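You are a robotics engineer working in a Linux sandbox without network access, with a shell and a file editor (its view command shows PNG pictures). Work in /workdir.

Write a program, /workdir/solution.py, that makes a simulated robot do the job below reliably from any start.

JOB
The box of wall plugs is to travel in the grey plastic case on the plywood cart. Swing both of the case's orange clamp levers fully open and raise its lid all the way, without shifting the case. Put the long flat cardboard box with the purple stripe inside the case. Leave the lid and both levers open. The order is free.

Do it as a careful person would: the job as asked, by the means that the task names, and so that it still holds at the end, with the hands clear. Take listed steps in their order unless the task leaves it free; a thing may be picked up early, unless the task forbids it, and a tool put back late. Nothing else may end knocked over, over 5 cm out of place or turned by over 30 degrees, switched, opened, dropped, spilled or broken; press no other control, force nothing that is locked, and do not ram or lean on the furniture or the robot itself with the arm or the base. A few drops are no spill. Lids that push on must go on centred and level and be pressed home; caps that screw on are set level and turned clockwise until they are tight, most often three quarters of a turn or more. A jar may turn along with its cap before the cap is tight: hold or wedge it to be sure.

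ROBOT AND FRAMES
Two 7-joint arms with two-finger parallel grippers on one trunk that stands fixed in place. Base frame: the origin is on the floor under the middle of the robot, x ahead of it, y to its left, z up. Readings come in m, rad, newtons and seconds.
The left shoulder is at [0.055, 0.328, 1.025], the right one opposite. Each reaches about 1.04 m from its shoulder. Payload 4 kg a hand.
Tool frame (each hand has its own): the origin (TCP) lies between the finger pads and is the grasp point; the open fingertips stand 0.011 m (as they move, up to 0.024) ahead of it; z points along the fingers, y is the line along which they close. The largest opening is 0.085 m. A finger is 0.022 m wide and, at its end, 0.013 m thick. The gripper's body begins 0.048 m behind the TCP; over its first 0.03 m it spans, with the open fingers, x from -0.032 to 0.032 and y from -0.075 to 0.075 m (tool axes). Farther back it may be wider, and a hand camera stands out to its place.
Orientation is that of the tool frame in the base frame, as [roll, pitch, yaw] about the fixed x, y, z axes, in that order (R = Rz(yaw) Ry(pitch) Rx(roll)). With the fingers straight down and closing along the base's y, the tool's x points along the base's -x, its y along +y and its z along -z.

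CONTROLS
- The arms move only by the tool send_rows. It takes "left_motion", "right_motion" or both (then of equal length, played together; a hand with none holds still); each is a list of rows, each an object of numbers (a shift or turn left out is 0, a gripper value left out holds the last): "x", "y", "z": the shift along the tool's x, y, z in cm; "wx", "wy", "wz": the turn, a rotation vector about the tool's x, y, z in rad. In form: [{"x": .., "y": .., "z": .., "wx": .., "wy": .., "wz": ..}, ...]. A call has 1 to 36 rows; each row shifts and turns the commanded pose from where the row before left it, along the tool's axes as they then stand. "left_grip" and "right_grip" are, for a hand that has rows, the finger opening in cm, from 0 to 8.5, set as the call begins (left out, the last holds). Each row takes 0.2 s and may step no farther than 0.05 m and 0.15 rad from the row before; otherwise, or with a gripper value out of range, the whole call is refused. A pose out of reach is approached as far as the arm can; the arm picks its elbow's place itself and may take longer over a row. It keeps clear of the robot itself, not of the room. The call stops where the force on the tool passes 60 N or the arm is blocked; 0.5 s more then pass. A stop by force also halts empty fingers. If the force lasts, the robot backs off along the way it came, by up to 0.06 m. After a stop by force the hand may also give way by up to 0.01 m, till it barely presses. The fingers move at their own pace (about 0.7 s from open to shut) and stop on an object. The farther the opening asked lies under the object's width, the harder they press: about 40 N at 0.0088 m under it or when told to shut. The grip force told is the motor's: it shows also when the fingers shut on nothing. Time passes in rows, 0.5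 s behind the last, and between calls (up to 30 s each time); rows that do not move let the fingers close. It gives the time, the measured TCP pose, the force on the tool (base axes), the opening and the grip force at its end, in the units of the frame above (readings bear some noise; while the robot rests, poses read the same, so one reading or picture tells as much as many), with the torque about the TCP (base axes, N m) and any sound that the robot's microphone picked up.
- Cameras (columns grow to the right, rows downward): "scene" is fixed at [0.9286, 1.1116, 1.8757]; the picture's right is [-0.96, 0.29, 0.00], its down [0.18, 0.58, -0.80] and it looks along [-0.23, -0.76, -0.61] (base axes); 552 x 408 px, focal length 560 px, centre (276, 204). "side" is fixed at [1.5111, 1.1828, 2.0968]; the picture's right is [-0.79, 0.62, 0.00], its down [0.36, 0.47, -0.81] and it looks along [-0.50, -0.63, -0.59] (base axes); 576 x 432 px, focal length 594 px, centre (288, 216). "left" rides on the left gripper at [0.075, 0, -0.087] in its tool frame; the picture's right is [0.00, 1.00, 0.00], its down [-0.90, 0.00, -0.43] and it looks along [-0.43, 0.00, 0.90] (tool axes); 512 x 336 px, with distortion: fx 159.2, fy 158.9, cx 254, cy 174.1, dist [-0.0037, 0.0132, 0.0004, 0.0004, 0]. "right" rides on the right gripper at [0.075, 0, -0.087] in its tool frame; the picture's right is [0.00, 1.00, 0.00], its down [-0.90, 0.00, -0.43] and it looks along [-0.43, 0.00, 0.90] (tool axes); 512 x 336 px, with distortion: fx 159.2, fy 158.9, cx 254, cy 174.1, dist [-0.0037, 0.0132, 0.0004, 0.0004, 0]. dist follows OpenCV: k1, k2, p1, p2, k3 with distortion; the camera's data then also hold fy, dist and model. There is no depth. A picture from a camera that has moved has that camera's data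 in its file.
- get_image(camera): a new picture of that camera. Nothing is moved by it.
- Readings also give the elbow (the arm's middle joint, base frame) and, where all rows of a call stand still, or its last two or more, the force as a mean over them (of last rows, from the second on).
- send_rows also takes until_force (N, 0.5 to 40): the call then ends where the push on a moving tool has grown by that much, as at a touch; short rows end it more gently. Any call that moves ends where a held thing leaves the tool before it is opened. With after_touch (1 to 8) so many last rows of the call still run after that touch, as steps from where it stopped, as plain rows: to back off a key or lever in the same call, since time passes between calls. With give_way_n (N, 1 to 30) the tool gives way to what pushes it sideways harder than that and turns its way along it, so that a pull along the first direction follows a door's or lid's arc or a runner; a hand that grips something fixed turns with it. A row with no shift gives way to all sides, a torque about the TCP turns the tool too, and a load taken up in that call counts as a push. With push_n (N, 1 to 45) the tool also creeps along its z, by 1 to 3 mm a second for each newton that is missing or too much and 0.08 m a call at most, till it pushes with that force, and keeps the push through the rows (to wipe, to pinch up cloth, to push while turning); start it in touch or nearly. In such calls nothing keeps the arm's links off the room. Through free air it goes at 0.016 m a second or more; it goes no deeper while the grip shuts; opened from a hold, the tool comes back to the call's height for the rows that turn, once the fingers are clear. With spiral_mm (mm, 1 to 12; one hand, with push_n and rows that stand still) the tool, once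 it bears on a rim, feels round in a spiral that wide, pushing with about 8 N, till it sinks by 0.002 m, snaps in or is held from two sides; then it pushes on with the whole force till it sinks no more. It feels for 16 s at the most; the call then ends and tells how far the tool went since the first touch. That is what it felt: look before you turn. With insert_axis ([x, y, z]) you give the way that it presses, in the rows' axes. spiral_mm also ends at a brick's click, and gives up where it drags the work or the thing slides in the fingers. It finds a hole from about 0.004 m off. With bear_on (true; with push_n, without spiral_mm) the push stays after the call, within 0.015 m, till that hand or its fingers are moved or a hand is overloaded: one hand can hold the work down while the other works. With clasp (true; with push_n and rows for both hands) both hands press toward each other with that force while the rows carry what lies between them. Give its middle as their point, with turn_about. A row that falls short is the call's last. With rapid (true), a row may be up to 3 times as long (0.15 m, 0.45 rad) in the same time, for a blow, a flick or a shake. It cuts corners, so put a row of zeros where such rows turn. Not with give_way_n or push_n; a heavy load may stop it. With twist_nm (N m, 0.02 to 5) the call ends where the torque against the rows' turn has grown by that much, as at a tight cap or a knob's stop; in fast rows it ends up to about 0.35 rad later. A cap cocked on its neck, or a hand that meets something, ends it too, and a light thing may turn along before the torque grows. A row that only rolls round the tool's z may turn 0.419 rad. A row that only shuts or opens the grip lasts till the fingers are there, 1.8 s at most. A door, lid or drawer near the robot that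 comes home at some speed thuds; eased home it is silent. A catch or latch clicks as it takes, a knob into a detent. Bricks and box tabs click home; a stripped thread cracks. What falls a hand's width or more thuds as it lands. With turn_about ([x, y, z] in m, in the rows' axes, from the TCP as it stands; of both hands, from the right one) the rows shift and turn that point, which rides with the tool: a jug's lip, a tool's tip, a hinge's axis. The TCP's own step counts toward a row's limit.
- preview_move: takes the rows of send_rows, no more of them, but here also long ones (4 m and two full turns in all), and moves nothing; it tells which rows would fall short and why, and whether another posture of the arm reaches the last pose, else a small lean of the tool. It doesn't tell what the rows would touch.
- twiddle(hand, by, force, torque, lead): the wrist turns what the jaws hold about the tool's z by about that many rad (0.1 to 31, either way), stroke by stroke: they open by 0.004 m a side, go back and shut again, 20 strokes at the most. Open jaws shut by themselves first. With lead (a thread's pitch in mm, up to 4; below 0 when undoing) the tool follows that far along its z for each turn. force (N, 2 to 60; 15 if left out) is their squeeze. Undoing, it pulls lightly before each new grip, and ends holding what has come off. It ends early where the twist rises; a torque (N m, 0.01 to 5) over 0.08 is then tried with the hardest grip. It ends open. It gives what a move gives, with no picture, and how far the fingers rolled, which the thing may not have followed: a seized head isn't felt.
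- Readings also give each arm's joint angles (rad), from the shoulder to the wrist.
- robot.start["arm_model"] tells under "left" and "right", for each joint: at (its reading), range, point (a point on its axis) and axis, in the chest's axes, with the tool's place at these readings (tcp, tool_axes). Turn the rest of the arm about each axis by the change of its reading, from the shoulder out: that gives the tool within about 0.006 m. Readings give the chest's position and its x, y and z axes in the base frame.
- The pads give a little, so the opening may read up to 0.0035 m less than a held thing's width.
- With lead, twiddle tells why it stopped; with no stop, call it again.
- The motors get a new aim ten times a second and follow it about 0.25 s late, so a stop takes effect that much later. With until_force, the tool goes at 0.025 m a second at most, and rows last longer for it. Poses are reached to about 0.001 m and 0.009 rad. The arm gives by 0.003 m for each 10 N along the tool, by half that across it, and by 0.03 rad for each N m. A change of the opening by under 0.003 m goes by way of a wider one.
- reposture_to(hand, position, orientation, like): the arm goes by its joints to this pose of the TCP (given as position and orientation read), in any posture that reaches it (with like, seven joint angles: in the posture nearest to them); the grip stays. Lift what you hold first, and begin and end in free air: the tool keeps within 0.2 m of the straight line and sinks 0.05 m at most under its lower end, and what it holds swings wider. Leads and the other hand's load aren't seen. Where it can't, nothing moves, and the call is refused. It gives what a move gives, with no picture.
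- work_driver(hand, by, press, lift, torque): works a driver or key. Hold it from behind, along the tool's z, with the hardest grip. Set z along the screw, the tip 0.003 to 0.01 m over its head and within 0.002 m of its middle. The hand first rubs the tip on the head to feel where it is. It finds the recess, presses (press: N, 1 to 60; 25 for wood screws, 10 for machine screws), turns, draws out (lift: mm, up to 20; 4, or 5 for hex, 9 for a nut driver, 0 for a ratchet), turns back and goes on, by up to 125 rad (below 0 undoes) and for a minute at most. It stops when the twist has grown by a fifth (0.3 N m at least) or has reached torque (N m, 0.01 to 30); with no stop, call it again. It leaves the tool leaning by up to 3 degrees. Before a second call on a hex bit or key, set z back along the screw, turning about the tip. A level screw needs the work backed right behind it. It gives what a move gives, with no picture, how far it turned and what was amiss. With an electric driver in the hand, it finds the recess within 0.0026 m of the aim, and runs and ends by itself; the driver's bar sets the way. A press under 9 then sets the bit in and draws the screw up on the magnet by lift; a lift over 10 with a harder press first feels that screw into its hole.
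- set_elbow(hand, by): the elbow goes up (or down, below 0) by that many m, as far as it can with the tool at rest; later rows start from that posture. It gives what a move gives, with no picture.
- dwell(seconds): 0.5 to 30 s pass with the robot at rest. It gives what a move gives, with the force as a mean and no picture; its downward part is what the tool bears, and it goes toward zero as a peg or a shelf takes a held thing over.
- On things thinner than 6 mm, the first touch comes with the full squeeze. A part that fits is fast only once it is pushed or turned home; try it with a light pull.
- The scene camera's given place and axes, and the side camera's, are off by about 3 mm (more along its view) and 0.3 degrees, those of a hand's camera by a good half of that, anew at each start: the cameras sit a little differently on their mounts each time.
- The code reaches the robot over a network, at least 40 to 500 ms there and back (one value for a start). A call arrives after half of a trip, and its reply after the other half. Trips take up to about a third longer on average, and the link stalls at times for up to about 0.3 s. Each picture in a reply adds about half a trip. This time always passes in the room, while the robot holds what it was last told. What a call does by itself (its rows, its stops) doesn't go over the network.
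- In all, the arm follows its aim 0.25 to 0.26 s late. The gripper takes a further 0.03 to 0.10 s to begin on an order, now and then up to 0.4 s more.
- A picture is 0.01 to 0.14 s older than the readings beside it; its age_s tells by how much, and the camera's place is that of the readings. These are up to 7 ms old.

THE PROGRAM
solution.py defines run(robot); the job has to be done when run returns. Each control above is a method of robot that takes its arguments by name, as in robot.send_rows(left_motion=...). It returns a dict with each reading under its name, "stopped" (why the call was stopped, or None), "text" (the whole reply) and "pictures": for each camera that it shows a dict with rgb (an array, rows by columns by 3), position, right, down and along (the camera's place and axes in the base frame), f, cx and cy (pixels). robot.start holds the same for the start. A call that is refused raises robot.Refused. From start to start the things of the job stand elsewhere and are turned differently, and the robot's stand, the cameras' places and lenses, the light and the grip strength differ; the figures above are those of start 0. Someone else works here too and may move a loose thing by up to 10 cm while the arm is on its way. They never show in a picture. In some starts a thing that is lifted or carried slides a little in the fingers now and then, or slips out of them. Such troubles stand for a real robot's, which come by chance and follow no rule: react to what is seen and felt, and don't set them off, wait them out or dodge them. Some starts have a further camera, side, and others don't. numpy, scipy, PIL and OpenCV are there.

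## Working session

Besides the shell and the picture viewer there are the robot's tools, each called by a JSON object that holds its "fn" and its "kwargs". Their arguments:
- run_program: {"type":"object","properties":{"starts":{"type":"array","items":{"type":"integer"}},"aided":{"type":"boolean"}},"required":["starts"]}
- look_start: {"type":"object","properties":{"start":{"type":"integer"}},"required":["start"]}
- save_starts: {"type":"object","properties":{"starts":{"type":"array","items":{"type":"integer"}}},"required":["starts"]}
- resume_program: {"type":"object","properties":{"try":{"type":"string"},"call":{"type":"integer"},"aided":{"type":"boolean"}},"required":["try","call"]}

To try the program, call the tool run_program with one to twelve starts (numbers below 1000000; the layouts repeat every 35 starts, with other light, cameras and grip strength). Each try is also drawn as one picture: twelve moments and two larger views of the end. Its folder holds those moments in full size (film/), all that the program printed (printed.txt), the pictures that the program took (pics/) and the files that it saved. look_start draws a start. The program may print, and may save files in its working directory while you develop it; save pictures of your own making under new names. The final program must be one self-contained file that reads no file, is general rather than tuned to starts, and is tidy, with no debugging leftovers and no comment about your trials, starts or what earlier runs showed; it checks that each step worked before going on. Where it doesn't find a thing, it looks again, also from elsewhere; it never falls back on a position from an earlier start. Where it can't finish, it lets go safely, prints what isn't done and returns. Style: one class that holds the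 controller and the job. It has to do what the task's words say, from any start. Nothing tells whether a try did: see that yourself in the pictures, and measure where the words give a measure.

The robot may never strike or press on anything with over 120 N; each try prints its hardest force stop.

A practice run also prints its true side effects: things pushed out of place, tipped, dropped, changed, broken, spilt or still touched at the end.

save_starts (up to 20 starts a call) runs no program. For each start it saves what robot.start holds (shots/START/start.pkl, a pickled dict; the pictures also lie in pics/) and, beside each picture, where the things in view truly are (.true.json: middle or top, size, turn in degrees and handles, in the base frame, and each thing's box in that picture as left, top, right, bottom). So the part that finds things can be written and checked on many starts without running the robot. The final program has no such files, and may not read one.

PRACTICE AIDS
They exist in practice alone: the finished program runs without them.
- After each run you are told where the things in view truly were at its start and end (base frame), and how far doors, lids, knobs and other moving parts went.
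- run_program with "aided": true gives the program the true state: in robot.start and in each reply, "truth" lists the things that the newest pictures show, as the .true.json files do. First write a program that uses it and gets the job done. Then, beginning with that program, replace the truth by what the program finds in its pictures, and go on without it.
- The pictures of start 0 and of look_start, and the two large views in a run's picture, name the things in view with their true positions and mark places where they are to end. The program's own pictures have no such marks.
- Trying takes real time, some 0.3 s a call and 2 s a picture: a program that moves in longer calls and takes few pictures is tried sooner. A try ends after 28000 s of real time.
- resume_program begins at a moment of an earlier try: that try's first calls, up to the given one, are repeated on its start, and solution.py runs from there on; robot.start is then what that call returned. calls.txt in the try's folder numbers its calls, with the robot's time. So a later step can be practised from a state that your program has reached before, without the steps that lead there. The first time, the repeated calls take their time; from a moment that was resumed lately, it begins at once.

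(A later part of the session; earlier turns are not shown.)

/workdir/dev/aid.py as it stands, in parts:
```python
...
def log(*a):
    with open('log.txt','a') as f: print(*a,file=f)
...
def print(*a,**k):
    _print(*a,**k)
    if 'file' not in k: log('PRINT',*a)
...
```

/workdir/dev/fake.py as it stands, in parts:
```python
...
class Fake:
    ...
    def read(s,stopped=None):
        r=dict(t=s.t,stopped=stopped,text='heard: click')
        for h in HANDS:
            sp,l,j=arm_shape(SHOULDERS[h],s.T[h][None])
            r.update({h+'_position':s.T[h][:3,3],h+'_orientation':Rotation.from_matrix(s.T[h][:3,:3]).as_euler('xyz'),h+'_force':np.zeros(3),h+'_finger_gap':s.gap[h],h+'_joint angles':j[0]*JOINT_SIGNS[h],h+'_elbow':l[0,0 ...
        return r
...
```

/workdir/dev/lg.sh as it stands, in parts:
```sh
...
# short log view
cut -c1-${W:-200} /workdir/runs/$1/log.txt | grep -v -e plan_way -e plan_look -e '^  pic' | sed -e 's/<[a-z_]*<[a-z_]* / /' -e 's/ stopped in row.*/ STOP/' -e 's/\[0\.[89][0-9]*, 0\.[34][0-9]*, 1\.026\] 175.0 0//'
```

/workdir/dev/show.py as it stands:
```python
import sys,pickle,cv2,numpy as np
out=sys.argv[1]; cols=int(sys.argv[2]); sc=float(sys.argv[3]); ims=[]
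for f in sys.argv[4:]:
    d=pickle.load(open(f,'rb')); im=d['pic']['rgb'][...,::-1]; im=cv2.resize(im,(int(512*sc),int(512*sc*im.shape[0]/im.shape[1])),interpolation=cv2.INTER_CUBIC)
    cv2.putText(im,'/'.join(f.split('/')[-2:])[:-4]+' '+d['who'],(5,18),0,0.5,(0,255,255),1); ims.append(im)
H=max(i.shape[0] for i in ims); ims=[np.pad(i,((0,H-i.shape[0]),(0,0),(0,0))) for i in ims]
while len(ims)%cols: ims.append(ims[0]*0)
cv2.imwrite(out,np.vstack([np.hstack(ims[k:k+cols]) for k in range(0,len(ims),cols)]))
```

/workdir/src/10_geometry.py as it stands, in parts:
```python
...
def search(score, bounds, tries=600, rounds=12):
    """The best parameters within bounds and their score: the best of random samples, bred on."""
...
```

{"fn": "run_program", "kwargs": {"starts": [25,36,37,39,41,42,43,44,45,46,47,48], "aided": true}}

```text
start 25: the program ran to its end; ended at 247 s after 81 calls; force stops 0; side effects: none; picture: runs/022_start25/film.png
truly, at the start (base frame, m): wiring case first catch middle [0.817, -0.297, 0.959], turned to 0.0 degrees (shut 0.0, open 80.0); wiring case second catch middle [0.968, -0.142, 0.959], turned to 0.0 degrees (shut 0.0, open 80.0); wiring case lid middle [0.794, -0.124, 0.978], turned to -0.0 degrees (shut 0.0, open 105.0); wall plug box middle [0.896, 0.372, 1.026], turned 175.0 degrees; cover cap bag middle [0.559, 0.345, 0.974]; hinge pack middle [0.546, 0.338, 0.921], turned -139.0 degrees; fittings carton middle [0.59, 0.286, 0.929], turned -139.0 degrees; lid middle [0.694, 0.281, 1.08], turned -135.0 degrees; shelf pin bag middle [0.578, 0.189, 0.901]; hand wipe tub middle [0.694, 0.281, 0.982], turned -135.0 degrees; spirit level middle [0.612, 0.619, 0.914], turned -132.0 degrees; wall plug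 middle [0.707, 0.509, 0.885], turned -85.0 degrees
truly, at the end (base frame, m): wiring case first catch middle [0.834, -0.313, 0.939], turned to 80.0 degrees (shut 0.0, open 80.0); wiring case second catch middle [0.984, -0.158, 0.939], turned to 79.9 degrees (shut 0.0, open 80.0); wiring case lid middle [0.673, -0.006, 1.106], turned to 105.0 degrees (shut 0.0, open 105.0); wall plug box middle [0.745, -0.084, 0.906], turned 64.0 degrees; wiring case top [0.793, -0.123, 0.885], turned 46.0 degrees; lid middle [0.694, 0.281, 1.08], turned -135.0 degrees; cover cap bag middle [0.559, 0.345, 0.974]; hand wipe tub middle [0.694, 0.281, 0.982], turned -135.0 degrees; hinge pack middle [0.546, 0.338, 0.921], turned -139.0 degrees; fittings carton middle [0.59, 0.286, 0.929], turned -139.0 degrees
truly, parts that move: wiring case first catch turns from 0 (shut) to 80 (open) degrees: 0 at the start, 0 to 80 on the way, 80 at the end; wiring case second catch turns from 0 (shut) to 80 (open) degrees: 0 at the start, 0 to 79.9 on the way, 79.9 at the end; wiring case lid turns from 0 (shut) to 105 (open) degrees: -0 at the start, -0 to 105 on the way, 105 at the end; sander switch slides from 0 (shut) to 14 (open) mm: 0 at the start, 0 to 0 on the way, 0 at the end; sander battery release key turns from 0 (shut) to 12 (open) degrees: -0 at the start, -0 to -0 on the way, -0 at the end
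done True 105.0 [80.0, 80.0]

start 36: the program ran to its end; ended at 254 s after 71 calls; force stops 0; side effects: none; picture: runs/022_start36/film.png
truly, at the start (base frame, m): wiring case first catch middle [0.508, -0.14, 0.959], turned to 0.0 degrees (shut 0.0, open 80.0); wiring case second catch middle [0.685, -0.263, 0.959], turned to 0.0 degrees (shut 0.0, open 80.0); wiring case lid middle [0.675, -0.089, 0.978], turned to -0.0 degrees (shut 0.0, open 105.0); wall plug box middle [0.86, 0.407, 1.026], turned 175.0 degrees; cover cap bag middle [0.524, 0.38, 0.974]; hinge pack middle [0.511, 0.373, 0.921], turned -139.0 degrees; fittings carton middle [0.555, 0.322, 0.929], turned -139.0 degrees; lid middle [0.659, 0.317, 1.08], turned -135.0 degrees; shelf pin bag middle [0.543, 0.224, 0.901]; hand wipe tub middle [0.659, 0.317, 0.982], turned -135.0 degrees; spirit level middle [0.576, 0.654, 0.914], turned -132.0 degrees; wall plug middle [0.672, 0.544, 0.885], turned -85.0 degrees
truly, at the end (base frame, m): wiring case first catch middle [0.494, -0.159, 0.939], turned to 80.0 degrees (shut 0.0, open 80.0); wiring case second catch middle [0.672, -0.283, 0.939], turned to 80.0 degrees (shut 0.0, open 80.0); wiring case lid middle [0.771, 0.05, 1.106], turned to 105.0 degrees (shut 0.0, open 105.0); wall plug box middle [0.637, -0.044, 0.906], turned -158.0 degrees; wiring case top [0.675, -0.088, 0.885], turned -35.0 degrees; lid middle [0.659, 0.317, 1.08], turned -135.0 degrees; cover cap bag middle [0.524, 0.38, 0.974]; hand wipe tub middle [0.659, 0.317, 0.982], turned -135.0 degrees; hinge pack middle [0.511, 0.373, 0.921], turned -139.0 degrees; fittings carton middle [0.555, 0.322, 0.929], turned -139.0 degrees; shelf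 pin bag middle [0.543, 0.224, 0.901]
truly, parts that move: wiring case first catch turns from 0 (shut) to 80 (open) degrees: 0 at the start, 0 to 80 on the way, 80 at the end; wiring case second catch turns from 0 (shut) to 80 (open) degrees: 0 at the start, 0 to 80 on the way, 80 at the end; wiring case lid turns from 0 (shut) to 105 (open) degrees: -0 at the start, -0 to 105 on the way, 105 at the end; sander switch slides from 0 (shut) to 14 (open) mm: 0 at the start, 0 to 0 on the way, 0 at the end
done True 105.0 [80.0, 80.0]

start 37: the program ran to its end; ended at 249 s after 78 calls; force stops 0; side effects: none; picture: runs/022_start37/film.png
truly, at the start (base frame, m): wiring case first catch middle [0.783, -0.239, 0.959], turned to 0.0 degrees (shut 0.0, open 80.0); wiring case second catch middle [0.926, -0.076, 0.959], turned to 0.0 degrees (shut 0.0, open 80.0); wiring case lid middle [0.752, -0.067, 0.978], turned to -0.0 degrees (shut 0.0, open 105.0); wall plug box middle [0.896, 0.443, 1.026], turned 175.0 degrees; cover cap bag middle [0.559, 0.415, 0.974]; hinge pack middle [0.546, 0.408, 0.921], turned -139.0 degrees; fittings carton middle [0.59, 0.357, 0.929], turned -139.0 degrees; shelf pin bag middle [0.578, 0.259, 0.901]; lid middle [0.694, 0.352, 1.08], turned -135.0 degrees; hand wipe tub middle [0.694, 0.352, 0.982], turned -135.0 degrees
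truly, at the end (base frame, m): wiring case first catch middle [0.801, -0.254, 0.939], turned to 80.0 degrees (shut 0.0, open 80.0); wiring case second catch middle [0.944, -0.092, 0.939], turned to 80.0 degrees (shut 0.0, open 80.0); wiring case lid middle [0.625, 0.045, 1.106], turned to 105.0 degrees (shut 0.0, open 105.0); wall plug box middle [0.707, -0.012, 0.906], turned 67.0 degrees; wiring case top [0.751, -0.066, 0.885], turned 49.0 degrees; lid middle [0.694, 0.352, 1.08], turned -135.0 degrees; cover cap bag middle [0.559, 0.415, 0.974]; hand wipe tub middle [0.694, 0.352, 0.982], turned -135.0 degrees; hinge pack middle [0.546, 0.408, 0.921], turned -139.0 degrees; fittings carton middle [0.59, 0.357, 0.929], turned -139.0 degrees; shelf pin bag middle [0.578, 0.259, 0.901]
truly, parts that move: wiring case first catch turns from 0 (shut) to 80 (open) degrees: 0 at the start, 0 to 80 on the way, 80 at the end; wiring case second catch turns from 0 (shut) to 80 (open) degrees: 0 at the start, 0 to 80 on the way, 80 at the end; wiring case lid turns from 0 (shut) to 105 (open) degrees: -0 at the start, -0 to 105 on the way, 105 at the end; sander switch slides from 0 (shut) to 14 (open) mm: 0 at the start, 0 to 0 on the way, 0 at the end; drill driver chuck turns from 0 (shut) to 360 (open) degrees: -0 at the start, -0 to -0 on the way, -0 at the end
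done True 105.0 [80.0, 80.0]

start 39: the program ran to its end; ended at 223 s after 67 calls; force stops 0; side effects: none; picture: runs/022_start39/film.png
truly, at the start (base frame, m): wiring case first catch middle [0.551, -0.065, 0.959], turned to 0.0 degrees (shut 0.0, open 80.0); wiring case second catch middle [0.696, -0.226, 0.959], turned to 0.0 degrees (shut 0.0, open 80.0); wiring case lid middle [0.726, -0.054, 0.978], turned to -0.0 degrees (shut 0.0, open 105.0); wall plug box middle [0.896, 0.443, 1.026], turned 175.0 degrees; cover cap bag middle [0.559, 0.415, 0.974]; hinge pack middle [0.546, 0.408, 0.921], turned -139.0 degrees; fittings carton middle [0.59, 0.357, 0.929], turned -139.0 degrees; shelf pin bag middle [0.578, 0.259, 0.901]; lid middle [0.694, 0.352, 1.08], turned -135.0 degrees; hand wipe tub middle [0.694, 0.352, 0.982], turned -135.0 degrees
truly, at the end (base frame, m): wiring case first catch middle [0.534, -0.081, 0.939], turned to 80.0 degrees (shut 0.0, open 80.0); wiring case second catch middle [0.679, -0.242, 0.939], turned to 80.0 degrees (shut 0.0, open 80.0); wiring case lid middle [0.851, 0.06, 1.106], turned to 105.0 degrees (shut 0.0, open 105.0); wall plug box middle [0.701, -0.003, 0.906], turned -170.0 degrees; wiring case top [0.726, -0.053, 0.885], turned -48.0 degrees; lid middle [0.694, 0.352, 1.08], turned -135.0 degrees; cover cap bag middle [0.559, 0.415, 0.974]; hand wipe tub middle [0.694, 0.352, 0.982], turned -135.0 degrees; hinge pack middle [0.546, 0.408, 0.921], turned -139.0 degrees; fittings carton middle [0.59, 0.357, 0.929], turned -139.0 degrees; shelf pin bag middle [0.578, 0.259, 0.901]
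truly, parts that move: wiring case first catch turns from 0 (shut) to 80 (open) degrees: 0 at the start, 0 to 80 on the way, 80 at the end; wiring case second catch turns from 0 (shut) to 80 (open) degrees: 0 at the start, 0 to 80 on the way, 80 at the end; wiring case lid turns from 0 (shut) to 105 (open) degrees: -0 at the start, -0 to 105 on the way, 105 at the end; sander switch slides from 0 (shut) to 14 (open) mm: 0 at the start, 0 to 0 on the way, 0 at the end; drill driver chuck turns from 0 (shut) to 360 (open) degrees: -0 at the start, -0 to -0 on the way, -0 at the end
done True 105.0 [80.0, 80.0]

start 41: the program ran to its end; ended at 226 s after 70 calls; force stops 0; side effects: none; picture: runs/022_start41/film.png
truly, at the start (base frame, m): wiring case first catch middle [0.81, 0.113, 0.959], turned to 0.0 degrees (shut 0.0, open 80.0); wiring case second catch middle [0.675, -0.056, 0.959], turned to 0.0 degrees (shut 0.0, open 80.0); wiring case lid middle [0.85, -0.057, 0.978], turned to -0.0 degrees (shut 0.0, open 105.0); wall plug box middle [0.931, 0.407, 1.026], turned 175.0 degrees; cover cap bag middle [0.595, 0.38, 0.974]; hinge pack middle [0.581, 0.373, 0.921], turned -139.0 degrees; fittings carton middle [0.626, 0.322, 0.929], turned -139.0 degrees; shelf pin bag middle [0.613, 0.224, 0.901]; lid middle [0.73, 0.317, 1.08], turned -135.0 degrees; hand wipe tub middle [0.73, 0.317, 0.982], turned -135.0 degrees
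truly, at the end (base frame, m): wiring case first catch middle [0.792, 0.128, 0.939], turned to 79.9 degrees (shut 0.0, open 80.0); wiring case second catch middle [0.657, -0.041, 0.939], turned to 80.0 degrees (shut 0.0, open 80.0); wiring case lid middle [0.982, -0.162, 1.106], turned to 105.0 degrees (shut 0.0, open 105.0); wall plug box middle [0.926, 0.014, 0.906], turned 166.0 degrees; wiring case top [0.851, -0.057, 0.885], turned -129.0 degrees; lid middle [0.73, 0.317, 1.08], turned -135.0 degrees; cover cap bag middle [0.595, 0.38, 0.974]; hinge pack middle [0.581, 0.373, 0.921], turned -139.0 degrees; hand wipe tub middle [0.73, 0.317, 0.982], turned -135.0 degrees; fittings carton middle [0.626, 0.322, 0.929], turned -139.0 degrees
truly, parts that move: wiring case first catch turns from 0 (shut) to 80 (open) degrees: 0 at the start, 0 to 79.9 on the way, 79.9 at the end; wiring case second catch turns from 0 (shut) to 80 (open) degrees: 0 at the start, 0 to 80 on the way, 80 at the end; wiring case lid turns from 0 (shut) to 105 (open) degrees: -0 at the start, -0 to 105 on the way, 105 at the end; sander switch slides from 0 (shut) to 14 (open) mm: 0 at the start, 0 to 0 on the way, 0 at the end; cart front first drawer slides from 0 (shut) to 400 (open) mm: 0 at the start, 0 to 0 on the way, 0 at the end; drill driver chuck turns from 0 (shut) to 360 (open) degrees: -0 at the start, -0 to -0 on the way, -0 at the end; sander battery release key turns from 0 (shut) to 12 (open) degrees: -0 at the start, -0 to -0 on the way, -0 at the end
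done True 105.0 [80.0, 80.0]

start 42: the program ran to its end; ended at 245 s after 67 calls; force stops 0; side effects: none; picture: runs/022_start42/film.png
truly, at the start (base frame, m): wiring case first catch middle [0.571, -0.142, 0.959], turned to 0.0 degrees (shut 0.0, open 80.0); wiring case second catch middle [0.699, -0.317, 0.959], turned to 0.0 degrees (shut 0.0, open 80.0); wiring case lid middle [0.745, -0.148, 0.978], turned to -0.0 degrees (shut 0.0, open 105.0); wall plug box middle [0.931, 0.337, 1.026], turned 175.0 degrees; cover cap bag middle [0.595, 0.309, 0.974]; hinge pack middle [0.581, 0.302, 0.921], turned -139.0 degrees; fittings carton middle [0.626, 0.251, 0.929], turned -139.0 degrees; lid middle [0.73, 0.246, 1.08], turned -135.0 degrees; shelf pin bag middle [0.613, 0.153, 0.901]; wiring case middle [0.746, -0.148, 0.922], turned -54.0 degrees; hand wipe tub middle [0.73, 0.246, 0.982], turned -135.0 degrees; spirit level middle [0.647, 0.583, 0.914], turned -132.0 degrees
truly, at the end (base frame, m): wiring case first catch middle [0.552, -0.156, 0.939], turned to 80.0 degrees (shut 0.0, open 80.0); wiring case second catch middle [0.68, -0.331, 0.939], turned to 80.0 degrees (shut 0.0, open 80.0); wiring case lid middle [0.882, -0.048, 1.106], turned to 105.0 degrees (shut 0.0, open 105.0); wall plug box middle [0.721, -0.079, 0.906], turned -171.0 degrees; wiring case top [0.746, -0.148, 0.885], turned -54.0 degrees; lid middle [0.73, 0.246, 1.08], turned -135.0 degrees; cover cap bag middle [0.595, 0.309, 0.974]; hinge pack middle [0.581, 0.302, 0.921], turned -139.0 degrees; hand wipe tub middle [0.73, 0.246, 0.982], turned -135.0 degrees; fittings carton middle [0.626, 0.251, 0.929], turned -139.0 degrees
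truly, parts that move: wiring case first catch turns from 0 (shut) to 80 (open) degrees: 0 at the start, 0 to 80 on the way, 80 at the end; wiring case second catch turns from 0 (shut) to 80 (open) degrees: 0 at the start, 0 to 80 on the way, 80 at the end; wiring case lid turns from 0 (shut) to 105 (open) degrees: -0 at the start, -0 to 105 on the way, 105 at the end; sander switch slides from 0 (shut) to 14 (open) mm: 0 at the start, 0 to 0 on the way, 0 at the end; drill driver chuck turns from 0 (shut) to 360 (open) degrees: -0 at the start, -0 to -0 on the way, -0 at the end
done True 105.0 [80.0, 80.0]

start 43: the program ran to its end; ended at 250 s after 78 calls; force stops 0; side effects: none; picture: runs/022_start43/film.png
truly, at the start (base frame, m): wiring case first catch middle [0.796, -0.307, 0.959], turned to 0.0 degrees (shut 0.0, open 80.0); wiring case second catch middle [0.939, -0.145, 0.959], turned to 0.0 degrees (shut 0.0, open 80.0); wiring case lid middle [0.765, -0.136, 0.978], turned to -0.0 degrees (shut 0.0, open 105.0); wall plug box middle [0.896, 0.372, 1.026], turned 175.0 degrees; cover cap bag middle [0.559, 0.345, 0.974]; hinge pack middle [0.546, 0.338, 0.921], turned -139.0 degrees; fittings carton middle [0.59, 0.286, 0.929], turned -139.0 degrees; lid middle [0.694, 0.281, 1.08], turned -135.0 degrees; shelf pin bag middle [0.578, 0.189, 0.901]; hand wipe tub middle [0.694, 0.281, 0.982], turned -135.0 degrees; spirit level middle [0.612, 0.619, 0.914], turned -132.0 degrees; wall plug middle [0.707, 0.509, 0.885], turned -85.0 degrees
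truly, at the end (base frame, m): wiring case first catch middle [0.814, -0.323, 0.939], turned to 80.0 degrees (shut 0.0, open 80.0); wiring case second catch middle [0.957, -0.161, 0.939], turned to 80.0 degrees (shut 0.0, open 80.0); wiring case lid middle [0.638, -0.024, 1.106], turned to 105.0 degrees (shut 0.0, open 105.0); wall plug box middle [0.713, -0.098, 0.906], turned 68.0 degrees; wiring case top [0.764, -0.135, 0.885], turned 49.0 degrees; lid middle [0.694, 0.281, 1.08], turned -135.0 degrees; cover cap bag middle [0.559, 0.345, 0.974]; hand wipe tub middle [0.694, 0.281, 0.982], turned -135.0 degrees; hinge pack middle [0.546, 0.338, 0.921], turned -139.0 degrees; fittings carton middle [0.59, 0.286, 0.929], turned -139.0 degrees
truly, parts that move: wiring case first catch turns from 0 (shut) to 80 (open) degrees: 0 at the start, 0 to 80 on the way, 80 at the end; wiring case second catch turns from 0 (shut) to 80 (open) degrees: 0 at the start, 0 to 80 on the way, 80 at the end; wiring case lid turns from 0 (shut) to 105 (open) degrees: -0 at the start, -0 to 105 on the way, 105 at the end; sander switch slides from 0 (shut) to 14 (open) mm: 0 at the start, 0 to 0 on the way, 0 at the end; sander battery release key turns from 0 (shut) to 12 (open) degrees: -0 at the start, -0 to -0 on the way, -0 at the end; drill driver chuck turns from 0 (shut) to 360 (open) degrees: -0 at the start, -0 to -0 on the way, -0 at the end
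done True 105.0 [80.0, 80.0]

start 44: the program ran to its end; ended at 213 s after 68 calls; force stops 0; side effects: none; picture: runs/022_start44/film.png
truly, at the start (base frame, m): wiring case first catch middle [0.89, -0.082, 0.959], turned to 0.0 degrees (shut 0.0, open 80.0); wiring case second catch middle [0.741, 0.074, 0.959], turned to 0.0 degrees (shut 0.0, open 80.0); wiring case lid middle [0.716, -0.098, 0.978], turned to -0.0 degrees (shut 0.0, open 105.0); wall plug box middle [0.896, 0.372, 1.026], turned 175.0 degrees; cover cap bag middle [0.559, 0.345, 0.974]; hinge pack middle [0.546, 0.338, 0.921], turned -139.0 degrees; fittings carton middle [0.59, 0.286, 0.929], turned -139.0 degrees; lid middle [0.694, 0.281, 1.08], turned -135.0 degrees; shelf pin bag middle [0.578, 0.189, 0.901]; hand wipe tub middle [0.694, 0.281, 0.982], turned -135.0 degrees; spirit level middle [0.612, 0.619, 0.914], turned -132.0 degrees; wall plug middle [0.707, 0.509, 0.885], turned -85.0 degrees
truly, at the end (base frame, m): wiring case first catch middle [0.907, -0.066, 0.939], turned to 80.0 degrees (shut 0.0, open 80.0); wiring case second catch middle [0.759, 0.091, 0.939], turned to 80.0 degrees (shut 0.0, open 80.0); wiring case lid middle [0.594, -0.215, 1.106], turned to 105.0 degrees (shut 0.0, open 105.0); wall plug box middle [0.731, -0.181, 0.906], turned 142.0 degrees; wiring case top [0.716, -0.099, 0.885], turned 133.0 degrees; lid middle [0.694, 0.281, 1.08], turned -135.0 degrees; cover cap bag middle [0.559, 0.345, 0.974]; hand wipe tub middle [0.694, 0.281, 0.982], turned -135.0 degrees; hinge pack middle [0.546, 0.338, 0.921], turned -139.0 degrees; fittings carton middle [0.59, 0.286, 0.929], turned -139.0 degrees
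truly, parts that move: wiring case first catch turns from 0 (shut) to 80 (open) degrees: 0 at the start, 0 to 80 on the way, 80 at the end; wiring case second catch turns from 0 (shut) to 80 (open) degrees: 0 at the start, 0 to 80 on the way, 80 at the end; wiring case lid turns from 0 (shut) to 105 (open) degrees: -0 at the start, -0 to 105 on the way, 105 at the end; drill driver chuck turns from 0 (shut) to 360 (open) degrees: -0 at the start, -0 to -0 on the way, -0 at the end; sander battery release key turns from 0 (shut) to 12 (open) degrees: -0 at the start, -0 to -0 on the way, -0 at the end; sander switch slides from 0 (shut) to 14 (open) mm: 0 at the start, 0 to 0 on the way, 0 at the end
done True 105.0 [80.0, 80.0]

start 45: the program ran to its end; ended at 204 s after 67 calls; force stops 0; side effects: none; picture: runs/022_start45/film.png
truly, at the start (base frame, m): wiring case first catch middle [0.772, 0.028, 0.959], turned to 0.0 degrees (shut 0.0, open 80.0); wiring case second catch middle [0.618, -0.124, 0.959], turned to 0.0 degrees (shut 0.0, open 80.0); wiring case lid middle [0.791, -0.145, 0.978], turned to -0.0 degrees (shut 0.0, open 105.0); wall plug box middle [0.896, 0.372, 1.026], turned 175.0 degrees; cover cap bag middle [0.559, 0.345, 0.974]; hinge pack middle [0.546, 0.338, 0.921], turned -139.0 degrees; fittings carton middle [0.59, 0.286, 0.929], turned -139.0 degrees; lid middle [0.694, 0.281, 1.08], turned -135.0 degrees; shelf pin bag middle [0.578, 0.189, 0.901]; hand wipe tub middle [0.694, 0.281, 0.982], turned -135.0 degrees; spirit level middle [0.612, 0.619, 0.914], turned -132.0 degrees; wall plug middle [0.707, 0.509, 0.885], turned -85.0 degrees
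truly, at the end (base frame, m): wiring case first catch middle [0.755, 0.045, 0.939], turned to 80.0 degrees (shut 0.0, open 80.0); wiring case second catch middle [0.602, -0.107, 0.939], turned to 80.0 degrees (shut 0.0, open 80.0); wiring case lid middle [0.91, -0.265, 1.106], turned to 105.0 degrees (shut 0.0, open 105.0); wall plug box middle [0.86, -0.091, 0.906], turned 151.0 degrees; wiring case top [0.792, -0.146, 0.885], turned -135.0 degrees; lid middle [0.694, 0.281, 1.08], turned -135.0 degrees; cover cap bag middle [0.559, 0.345, 0.974]; hand wipe tub middle [0.694, 0.281, 0.982], turned -135.0 degrees; hinge pack middle [0.546, 0.338, 0.921], turned -139.0 degrees; fittings carton middle [0.59, 0.286, 0.929], turned -139.0 degrees
truly, parts that move: wiring case first catch turns from 0 (shut) to 80 (open) degrees: 0 at the start, 0 to 80 on the way, 80 at the end; wiring case second catch turns from 0 (shut) to 80 (open) degrees: 0 at the start, 0 to 80 on the way, 80 at the end; wiring case lid turns from 0 (shut) to 105 (open) degrees: -0 at the start, -0 to 105 on the way, 105 at the end; sander switch slides from 0 (shut) to 14 (open) mm: 0 at the start, 0 to 0 on the way, 0 at the end; drill driver chuck turns from 0 (shut) to 360 (open) degrees: -0 at the start, -0 to -0 on the way, -0 at the end; sander battery release key turns from 0 (shut) to 12 (open) degrees: -0 at the start, -0 to -0 on the way, -0 at the end
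done True 105.0 [80.0, 80.0]

start 46: the program ran to its end; ended at 240 s after 70 calls; force stops 0; side effects: none; picture: runs/022_start46/film.png
truly, at the start (base frame, m): wiring case first catch middle [0.822, 0.129, 0.959], turned to 0.0 degrees (shut 0.0, open 80.0); wiring case second catch middle [0.678, -0.032, 0.959], turned to 0.0 degrees (shut 0.0, open 80.0); wiring case lid middle [0.852, -0.043, 0.978], turned to -0.0 degrees (shut 0.0, open 105.0); wall plug box middle [0.931, 0.407, 1.026], turned 175.0 degrees; cover cap bag middle [0.595, 0.38, 0.974]; hinge pack middle [0.581, 0.373, 0.921], turned -139.0 degrees; fittings carton middle [0.626, 0.322, 0.929], turned -139.0 degrees; shelf pin bag middle [0.613, 0.224, 0.901]; lid middle [0.73, 0.317, 1.08], turned -135.0 degrees; hand wipe tub middle [0.73, 0.317, 0.982], turned -135.0 degrees
truly, at the end (base frame, m): wiring case first catch middle [0.805, 0.145, 0.939], turned to 79.9 degrees (shut 0.0, open 80.0); wiring case second catch middle [0.66, -0.016, 0.939], turned to 80.0 degrees (shut 0.0, open 80.0); wiring case lid middle [0.978, -0.156, 1.106], turned to 105.0 degrees (shut 0.0, open 105.0); wall plug box middle [0.931, 0.02, 0.906], turned 162.0 degrees; wiring case top [0.853, -0.044, 0.885], turned -132.0 degrees; lid middle [0.73, 0.317, 1.08], turned -135.0 degrees; cover cap bag middle [0.595, 0.38, 0.974]; hinge pack middle [0.581, 0.373, 0.921], turned -139.0 degrees; hand wipe tub middle [0.73, 0.317, 0.982], turned -135.0 degrees; fittings carton middle [0.626, 0.322, 0.929], turned -139.0 degrees
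truly, parts that move: wiring case first catch turns from 0 (shut) to 80 (open) degrees: 0 at the start, 0 to 79.9 on the way, 79.9 at the end; wiring case second catch turns from 0 (shut) to 80 (open) degrees: 0 at the start, 0 to 80 on the way, 80 at the end; wiring case lid turns from 0 (shut) to 105 (open) degrees: -0 at the start, -0 to 105 on the way, 105 at the end; sander switch slides from 0 (shut) to 14 (open) mm: 0 at the start, 0 to 0 on the way, 0 at the end; cart front first drawer slides from 0 (shut) to 400 (open) mm: 0 at the start, 0 to 0 on the way, 0 at the end; drill driver chuck turns from 0 (shut) to 360 (open) degrees: -0 at the start, -0 to -0 on the way, -0 at the end; sander battery release key turns from 0 (shut) to 12 (open) degrees: -0 at the start, -0 to -0 on the way, -0 at the end
done True 105.0 [80.0, 80.0]

start 47: the program ran to its end; ended at 266 s after 78 calls; force stops 0; side effects: none; picture: runs/022_start47/film.png
truly, at the start (base frame, m): wiring case first catch middle [0.752, -0.241, 0.959], turned to 0.0 degrees (shut 0.0, open 80.0); wiring case second catch middle [0.904, -0.088, 0.959], turned to 0.0 degrees (shut 0.0, open 80.0); wiring case lid middle [0.731, -0.068, 0.978], turned to -0.0 degrees (shut 0.0, open 105.0); wall plug box middle [0.86, 0.407, 1.026], turned 175.0 degrees; cover cap bag middle [0.524, 0.38, 0.974]; hinge pack middle [0.511, 0.373, 0.921], turned -139.0 degrees; fittings carton middle [0.555, 0.322, 0.929], turned -139.0 degrees; lid middle [0.659, 0.317, 1.08], turned -135.0 degrees; shelf pin bag middle [0.543, 0.224, 0.901]; hand wipe tub middle [0.659, 0.317, 0.982], turned -135.0 degrees; wiring case middle [0.73, -0.067, 0.922], turned 45.0 degrees; spirit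 level middle [0.576, 0.654, 0.914], turned -132.0 degrees; wall plug middle [0.672, 0.544, 0.885], turned -85.0 degrees
truly, at the end (base frame, m): wiring case first catch middle [0.769, -0.258, 0.939], turned to 80.0 degrees (shut 0.0, open 80.0); wiring case second catch middle [0.921, -0.105, 0.939], turned to 80.0 degrees (shut 0.0, open 80.0); wiring case lid middle [0.611, 0.052, 1.106], turned to 105.0 degrees (shut 0.0, open 105.0); wall plug box middle [0.685, -0.021, 0.906], turned 62.0 degrees; wiring case top [0.73, -0.067, 0.885], turned 45.0 degrees; lid middle [0.659, 0.317, 1.08], turned -135.0 degrees; cover cap bag middle [0.524, 0.38, 0.974]; hand wipe tub middle [0.659, 0.317, 0.982], turned -135.0 degrees; hinge pack middle [0.511, 0.373, 0.921], turned -139.0 degrees; fittings carton middle [0.555, 0.322, 0.929], turned -139.0 degrees; shelf pin bag middle [0.543, 0.224, 0.901]
truly, parts that move: wiring case first catch turns from 0 (shut) to 80 (open) degrees: 0 at the start, 0 to 80 on the way, 80 at the end; wiring case second catch turns from 0 (shut) to 80 (open) degrees: 0 at the start, 0 to 80 on the way, 80 at the end; wiring case lid turns from 0 (shut) to 105 (open) degrees: -0 at the start, -0 to 105 on the way, 105 at the end; sander switch slides from 0 (shut) to 14 (open) mm: 0 at the start, 0 to 0 on the way, 0 at the end; sander battery release key turns from 0 (shut) to 12 (open) degrees: -0 at the start, -0 to -0 on the way, -0 at the end; drill driver chuck turns from 0 (shut) to 360 (open) degrees: -0 at the start, -0 to -0 on the way, -0 at the end
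done True 105.0 [80.0, 80.0]

start 48: the program ran to its end; ended at 238 s after 78 calls; force stops 0; side effects: none; picture: runs/022_start48/film.png
truly, at the start (base frame, m): wiring case first catch middle [0.734, -0.261, 0.959], turned to 0.0 degrees (shut 0.0, open 80.0); wiring case second catch middle [0.902, -0.126, 0.959], turned to 0.0 degrees (shut 0.0, open 80.0); wiring case lid middle [0.732, -0.087, 0.978], turned to -0.0 degrees (shut 0.0, open 105.0); wall plug box middle [0.86, 0.407, 1.026], turned 175.0 degrees; cover cap bag middle [0.524, 0.38, 0.974]; hinge pack middle [0.511, 0.373, 0.921], turned -139.0 degrees; fittings carton middle [0.555, 0.322, 0.929], turned -139.0 degrees; lid middle [0.659, 0.317, 1.08], turned -135.0 degrees; shelf pin bag middle [0.543, 0.224, 0.901]; hand wipe tub middle [0.659, 0.317, 0.982], turned -135.0 degrees; wiring case middle [0.731, -0.086, 0.922], turned 39.0 degrees; spirit level middle [0.576, 0.654, 0.914], turned -132.0 degrees; wall plug middle [0.672, 0.544, 0.885], turned -85.0 degrees
truly, at the end (base frame, m): wiring case first catch middle [0.749, -0.28, 0.939], turned to 80.0 degrees (shut 0.0, open 80.0); wiring case second catch middle [0.917, -0.144, 0.939], turned to 80.0 degrees (shut 0.0, open 80.0); wiring case lid middle [0.625, 0.044, 1.106], turned to 105.0 degrees (shut 0.0, open 105.0); wall plug box middle [0.675, -0.108, 0.906], turned 97.0 degrees; wiring case top [0.731, -0.086, 0.885], turned 39.0 degrees; lid middle [0.659, 0.317, 1.08], turned -135.0 degrees; cover cap bag middle [0.524, 0.38, 0.974]; hand wipe tub middle [0.659, 0.317, 0.982], turned -135.0 degrees; hinge pack middle [0.511, 0.373, 0.921], turned -139.0 degrees; fittings carton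 middle [0.555, 0.322, 0.929], turned -139.0 degrees; shelf pin bag middle [0.543, 0.224, 0.901]
truly, parts that move: wiring case first catch turns from 0 (shut) to 80 (open) degrees: 0 at the start, 0 to 80 on the way, 80 at the end; wiring case second catch turns from 0 (shut) to 80 (open) degrees: 0 at the start, 0 to 80 on the way, 80 at the end; wiring case lid turns from 0 (shut) to 105 (open) degrees: -0 at the start, -0 to 105 on the way, 105 at the end; sander switch slides from 0 (shut) to 14 (open) mm: 0 at the start, 0 to 0 on the way, 0 at the end; sander battery release key turns from 0 (shut) to 12 (open) degrees: -0 at the start, -0 to -0 on the way, -0 at the end
done True 105.0 [80.0, 80.0]
```

```bash
cd /workdir; cat > dev/sum2.py <<'E'
import sys,re,glob
for d in sorted(glob.glob(f'/workdir/runs/{sys.argv[1]}_start*'),key=lambda d:int(d.split('start')[-1])):
    L=open(d+'/log.txt').read().split('\n')
    sl=[re.search(r'slide_between (\S+) \[(\S+) \S+ (\S+)\|\S+ (\S+)',l).groups() for l in L if '> slide_between' in l]
    g=[re.search(r' g(\d+/\d+)N',l).group(1) for l in L if 'grip<close_on' in l]
    F=[]
    for l in L:
        m=re.search(r' F \[([^\]]*)\]',l)
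        if m: F.append((sum(float(v)**2 for v in m.group(1).split())**.5,l.split()[2].split('<')[0]))
    ih=[l.split('inhand')[1].split(']')[0].strip(' [') for l in L if 'inhand' in l and 'set_down' in l]
    C=[re.search(r'C\[([^\]]*)\]',l).group(1) for l in L if ' C[' in l]
    tr=lambda n:[l.split()[2] for l in L if '> '+n in l]
    print(d.split('start')[-1],'grip',g,'slide',' '.join('%s(%.0f,%.0f,%.0f)'%(a,float(b),float(c),float(e)) for a,b,c,e in sl),'ih',ih,'maxF %.1f %s'%max(F),'C',C[-1:] )
    if len(sys.argv)>2: print('     edges',*tr('fit_edges'),'| box',*tr('spot_box'),*tr('fit_box'),'| plans',*tr('plan_drag'),*tr('plan_push'),*tr('plan_hook'),*tr('plan_place'),'| lack',max(int(l.split()[3]) for l in L if '> plan_way' in l))
    for l in L:
        if ('PRINT' in l and 'done True' not in l) or 'REFUSED' in l or re.search('heard: (?!click)',l) or '  preview' in l: print('       !',l[:230])
E
python3 dev/sum2.py 022 v
```

```text
25 grip ['49/20', '47/12'] slide 0.94(-0,0,0) 0.96(0,-0,0) 0.91(-0,0,0) ih ['1 0 3'] maxF 3.4 drag_lever C ['0.6 -1.0 -0.0']
     edges 0.56 0.56 0.00 0.63 0.00 0.61 0.58 0.63 0.67 | box 0.95 0.93 0.96 0.95 | plans -10.8 0.2 -34.3 0.3 -51.8 -0.3 -72.9 -2.2 -86.4 -0.3 -86.4 -0.3 -75.3 -3.0 -24.3 -0.2 | lack -2
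36 grip ['49/16'] slide 0.96(-0,0,0) 0.85(-0,-10,-4) 0.61(-3,-2,5) 0.77(-1,-12,-2) ih ['0 1 4'] maxF 4.6 drag_lever C ['3.1 -0.5 0.0']
     edges 0.51 0.55 0.51 0.50 0.53 0.60 0.61 | box 0.00 0.94 0.95 0.96 0.96 | plans 0.1 0.2 0.2 0.2 -0.4 -1.0 -0.3 -0.5 -0.9 -0.6 -2.7 -2.4 -0.1 -0.1 -0.1 -0.1 | lack 2
37 grip ['49/24', '47/16'] slide 0.97(-0,0,0) 0.37(15,-21,-11) 0.96(-0,-0,-0) ih ['-10   0  22'] maxF 4.1 drag_lever C ['1.6 0.6 0.1']
     edges 0.50 0.52 0.00 0.59 0.00 0.58 0.56 0.65 0.66 | box 0.95 0.95 0.96 0.96 | plans 0.0 0.2 -0.9 0.3 -11.3 -0.3 -31.5 -0.9 -54.1 -2.5 -28.1 -0.5 | lack -2
39 grip ['49/17'] slide 0.96(-0,0,0) 0.94(-0,1,1) ih ['-2 -1 -4'] maxF 5.1 drag_lever C ['1.6 0.9 -0.0']
     edges 0.57 0.59 0.55 0.56 0.58 0.57 0.63 | box 0.29 0.83 0.96 0.96 0.96 | plans 0.2 -0.0 0.1 -0.0 -0.5 -1.2 -0.3 -1.0 -1.3 -1.2 -0.4 -1.0 -2.4 -2.5 -0.2 | lack 2
41 grip ['49/23'] slide 0.98(-0,0,0) 0.97(-0,0,0) ih ['-1  0  2'] maxF 3.7 drag_lever C ['0.9 1.3 0.1']
     edges 0.57 0.54 0.58 0.00 0.61 0.58 0.67 0.65 | box 0.82 0.96 0.97 0.93 | plans -1.0 0.0 -1.6 -0.8 -2.3 -1.2 -2.3 -0.8 -2.6 -2.3 -2.6 -1.3 -2.5 -1.2 -48.9 -2.7 -1.4 | lack -2
42 grip ['49/17'] slide 0.99(-0,0,0) 0.86(-1,3,2) ih ['4 1 1'] maxF 3.1 drag_lever C ['0.5 -0.0 -0.3']
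     edges 0.52 0.54 0.55 0.52 0.58 0.61 0.69 | box 0.86 0.94 0.94 0.96 | plans 0.1 -0.0 -0.6 0.0 -0.9 -1.2 -0.6 -1.0 -2.4 -1.0 -1.2 -0.9 -2.7 -2.4 -0.5 | lack 2
43 grip ['49/12', '48/13'] slide 0.98(-0,0,0) 0.97(-0,0,0) 0.85(0,-0,-1) ih ['4  0 -2'] maxF 4.1 drag_lever C ['1.0 0.6 -0.0']
     edges 0.55 0.54 0.00 0.59 0.00 0.59 0.52 0.69 0.62 | box 0.95 0.95 0.96 0.93 | plans -3.7 0.2 -19.7 0.3 -46.8 -0.3 -59.2 -0.8 -64.9 -2.7 -25.7 -0.4 | lack -2
44 grip ['50/17'] slide 0.99(0,-0,0) 0.96(-0,0,0) ih ['-2  0  5'] maxF 3.8 drag_lever C ['0.4 -1.0 0.3']
     edges 0.51 0.57 0.00 0.67 0.00 0.65 0.60 0.67 0.69 | box 0.87 0.97 0.95 0.96 | plans 0.2 0.3 0.1 0.3 -0.4 -0.2 -2.1 -0.6 -2.2 -28.9 -1.1 | lack -2
45 grip ['49/16'] slide 0.98(-0,0,0) 0.93(-0,0,0) ih ['-2  0  1'] maxF 3.6 drag_lever C ['1.7 -0.5 0.0']
     edges 0.54 0.52 0.53 0.00 0.67 0.48 0.65 0.56 | box 0.93 0.96 0.96 0.97 | plans -1.0 0.2 -1.5 0.1 -2.3 -0.5 -2.5 -1.1 -2.5 -0.4 -40.5 -2.4 -1.1 | lack 0
46 grip ['49/16'] slide 0.99(-0,0,0) 0.97(0,-0,-0) ih ['-1  0  2'] maxF 3.2 drag_lever C ['-0.0 0.2 0.0']
     edges 0.59 0.56 0.63 0.00 0.62 0.58 0.65 0.67 | box 0.84 0.95 0.96 0.94 | plans -0.9 0.0 -1.6 -0.8 -2.2 -1.2 -2.2 -0.8 -2.6 -2.3 -2.6 -1.4 -2.6 -1.4 -44.1 -2.5 -1.4 | lack 0
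47 grip ['49/12', '49/10'] slide 0.94(-0,0,0) 0.95(0,-0,-0) 0.94(0,0,-0) ih ['-1  0  0'] maxF 4.1 drag_lever C ['2.0 0.0 0.0']
     edges 0.57 0.56 0.00 0.62 0.00 0.61 0.56 0.73 0.65 | box 0.95 0.95 0.95 0.96 | plans 0.2 0.2 -0.2 0.3 -1.7 -0.3 -21.9 -0.5 -53.4 -2.2 -10.4 -0.2 | lack -2
48 grip ['49/14', '48/12'] slide 0.94(-0,0,0) 0.96(0,-0,-0) 0.90(0,0,-0) ih ['2  0 -4'] maxF 3.9 drag_lever C ['0.6 0.1 -0.1']
     edges 0.53 0.55 0.00 0.62 0.00 0.60 0.55 0.70 0.59 | box 0.93 0.95 0.96 0.96 | plans 0.2 0.2 -0.9 0.3 -1.7 -0.3 -30.8 -0.4 -52.6 -2.2 -7.6 -0.3 | lack -2
```

```bash
cd /workdir; for r in 36 37; do echo == $r; cut -c1-260 runs/022_start$r/log.txt | sed -n '/take<pick_up/,$p' | grep -v -e plan_way -e plan_look | sed -e 's/\[80.0, [0-9.]*, 105.0\]//' -e 's/ el[0-9].*C\[[^]]*\]//' -e 's/<[a-z_]*<[a-z_]* / /' -e 's/ stopped in row.*/ STOP/'; done
```

```text
== 36
197.8 l take 22 [-506 -131  155] F [ 1.  -0.4 -0.2] g85/0N [0.86, 0.407, 1.026] 175.0 0
199.2 l grip 1 [-506 -131  155] F [-0.1 -0.1 -0.7] g49/16N [0.861, 0.403, 1.026] 175.0 0
  pic 12 left close_on_box<take<pick_up
202.3 l pick_up 10 [-489 -162  245] F [ 0.3  0.2 -1.3] g49/16N [0.825, 0.407, 1.116] 175.0 0 inhand [-1  0  6]
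  pic 13 left box_has_slid<stow_box<_run_code
    > slide_between 0.96 [-0.1 0.0 0.1|0.0 0.2 0.0] 0.6s
    > plan_place -0.1 0.8s
214.2 l go 27 [ 21 -78 150] F [ 0.6 -0.5 -0.4] g49/16N [0.603, -0.059, 1.011] -157.0 4 inhand [-1 -1 -5]
  pic 14 left box_has_slid<stow_box<_run_code
    > slide_between 0.85 [-0.0 0.0 -10.4|0.0 -3.5 0.0] 0.6s
    > plan_place -0.1 0.8s
222.1 l go 22 [ 24 -81 161] F [0.2 0.  0. ] g49/16N [0.599, -0.059, 1.022] -159.0 4 inhand [-1  0  5]
  pic 15 left box_has_slid<stow_box<_run_code
    > slide_between 0.61 [-2.7 0.0 -2.3|0.0 4.6 0.0] 0.6s
    > plan_place -0.1 0.6s
229.2 l go 20 [-11 -59 152] F [-0.1  0.5 -0.1] g49/16N [0.637, -0.043, 1.009] -157.0 6 inhand [ 3  0 -7]
  pic 16 left box_has_slid<stow_box<_run_code
    > slide_between 0.77 [-1.2 0.0 -11.7|0.0 -1.5 0.0] 0.6s
    > plan_place -0.1 0.7s
237.6 l set_down 32 [-11 -58  48] F [-0.4  0.4  1.2] g49/16N [0.637, -0.044, 0.906] -158.0 0 inhand [0 1 4] STOP
238.9 l grip 1 [-11 -58  48] F [-0.4 -0.  -0.5] g66/0N [0.637, -0.044, 0.906] -158.0 0
241.3 l set_down 8 [-13 -58 153] F [-0.4  0.4 -0.6] g66/0N [0.637, -0.044, 0.906] -158.0 0
247.2 l go 18 [ -32 -169  282] F [-0.2  0.7  0.6] g66/0N [0.637, -0.044, 0.906] -158.0 0
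  pic 17 left look<look_inside<stow_box
    > fit_edges 0.61 [1.7 6.3 -5.9|0.0 0.0 -0.2] 0.2s
    > fit_box 0.96 [-0.6 -3.0 -1.0|0.0 0.0 0.5] 0.6s
253.9 l rest 20 [-246 -383  452] F [-0.3  0.3 -0.5] g66/0N [0.637, -0.044, 0.906] -158.0 0
PRINT done True 105.0 [80.0, 80.0]
== 37
175.2 l take 22 [-252  460  169] F [ 0.2 -0.1 -0.7] g85/0N [0.896, 0.443, 1.026] 175.0 0
176.6 l grip 1 [-252  460  169] F [ 0.2 -0.2  0.6] g49/24N [0.896, 0.442, 1.026] 175.0 0
  pic 13 left close_on_box<take<pick_up
179.4 l pick_up 10 [-280  439  258] F [-0.5  0.4 -0.4] g49/25N [0.861, 0.444, 1.115] 175.0 0 inhand [0 0 0]
  pic 14 left box_has_slid<stow_box<_run_code
    > slide_between 0.97 [-0.1 0.0 0.1|0.0 0.1 0.0] 0.6s
    > plan_place -28.1 1.0s
    > plan_grasp -1.0 (-45,61) 2.6s
    > plan_meeting -1.6 1.0s
191.2 l go 24 [-67  43 421] F [-0.2  0.5 -0.6] g49/25N [0.745, -0.02, 1.282] 91.0 45 inhand [0 0 0]
197.0 r go 21 [-17 -77 459] F [-0.  -0.1 -0.5] g85/0N [0.745, -0.02, 1.282] 91.0 45 inhand [0 0 0]
  pic 15 left box_has_slid<hand_over<stow_box
    > slide_between 0.37 [14.7 0.0 -20.6|0.0 -11.1 0.0] 0.6s
203.3 r take 21 [  6  -7 398] F [ 0.3  0.4 -0.5] g85/0N [0.745, -0.02, 1.282] 91.0 45 inhand [-10   0  23]
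205.4 r grip 1 [  5  -7 398] F [-1.5 -2.9  0.4] g47/16N [0.746, -0.019, 1.283] 92.0 45 inhand [-10   0  23]
  pic 16 right close_on_box<take<hand_over
206.7 l grip 1 [-67  43 421] F [-0.2 -0.3 -0.4] g85/0N [0.747, -0.019, 1.283] 92.0 45 inhand [-10   0  22]
208.5 l hand_over 6 [-142   65  468] F [-0.2 -0.6 -0.6] g85/0N [0.747, -0.019, 1.283] 92.0 45 inhand [-10   0  22]
    > plan_place -0.5 0.8s
216.7 l rest 30 [-451  140  452] F [ 0.  -0.9 -0.8] g85/0N [0.747, -0.019, 1.283] 92.0 45 inhand [-10   0  22]
221.8 r go 19 [-33 -95 146] F [-0.4 -0.9 -0.9] g47/9N [0.684, -0.065, 1.038] 67.0 10 inhand [-10  -1  22]
  pic 17 right box_has_slid<stow_box<_run_code
    > slide_between 0.96 [-0.0 0.0 -0.0|0.0 -0.3 0.0] 0.7s
230.3 r set_down 35 [-50 -42  30] F [0.1 1.1 1.9] g47/9N [0.706, -0.014, 0.921] 67.0 10 inhand [-10   0  22] STOP
231.4 r grip 1 [-50 -42  30] F [ 0.5 -0.5  0.1] g66/0N [0.707, -0.012, 0.906] 67.0 0
234.2 r set_down 10 [-32 -95 147] F [0.3 0.4 0.1] g66/0N [0.707, -0.012, 0.906] 67.0 0
241.5 r go 27 [ -91 -108  309] F [ 0.5  0.2 -0.3] g66/0N [0.707, -0.012, 0.906] 67.0 0
  pic 18 right look<look_inside<stow_box
    > fit_edges 0.66 [-2.4 4.8 -6.8|0.0 0.0 0.3] 0.3s
    > fit_box 0.96 [-15.9 0.3 -0.5|0.0 0.0 0.4] 0.7s
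249.2 r rest 21 [  -7 -365  449] F [ 0.4 -0.5 -0.6] g66/0N [0.707, -0.012, 0.906] 67.0 0
PRINT done True 105.0 [80.0, 80.0]
```

```bash
cd /workdir; python3 dev/show.py /tmp/s.png 3 1.0 runs/022_start36/p1{2,4,5,6}_left.pkl runs/022_start37/p1{3,5}_left.pkl
```

```text
(no output)
```

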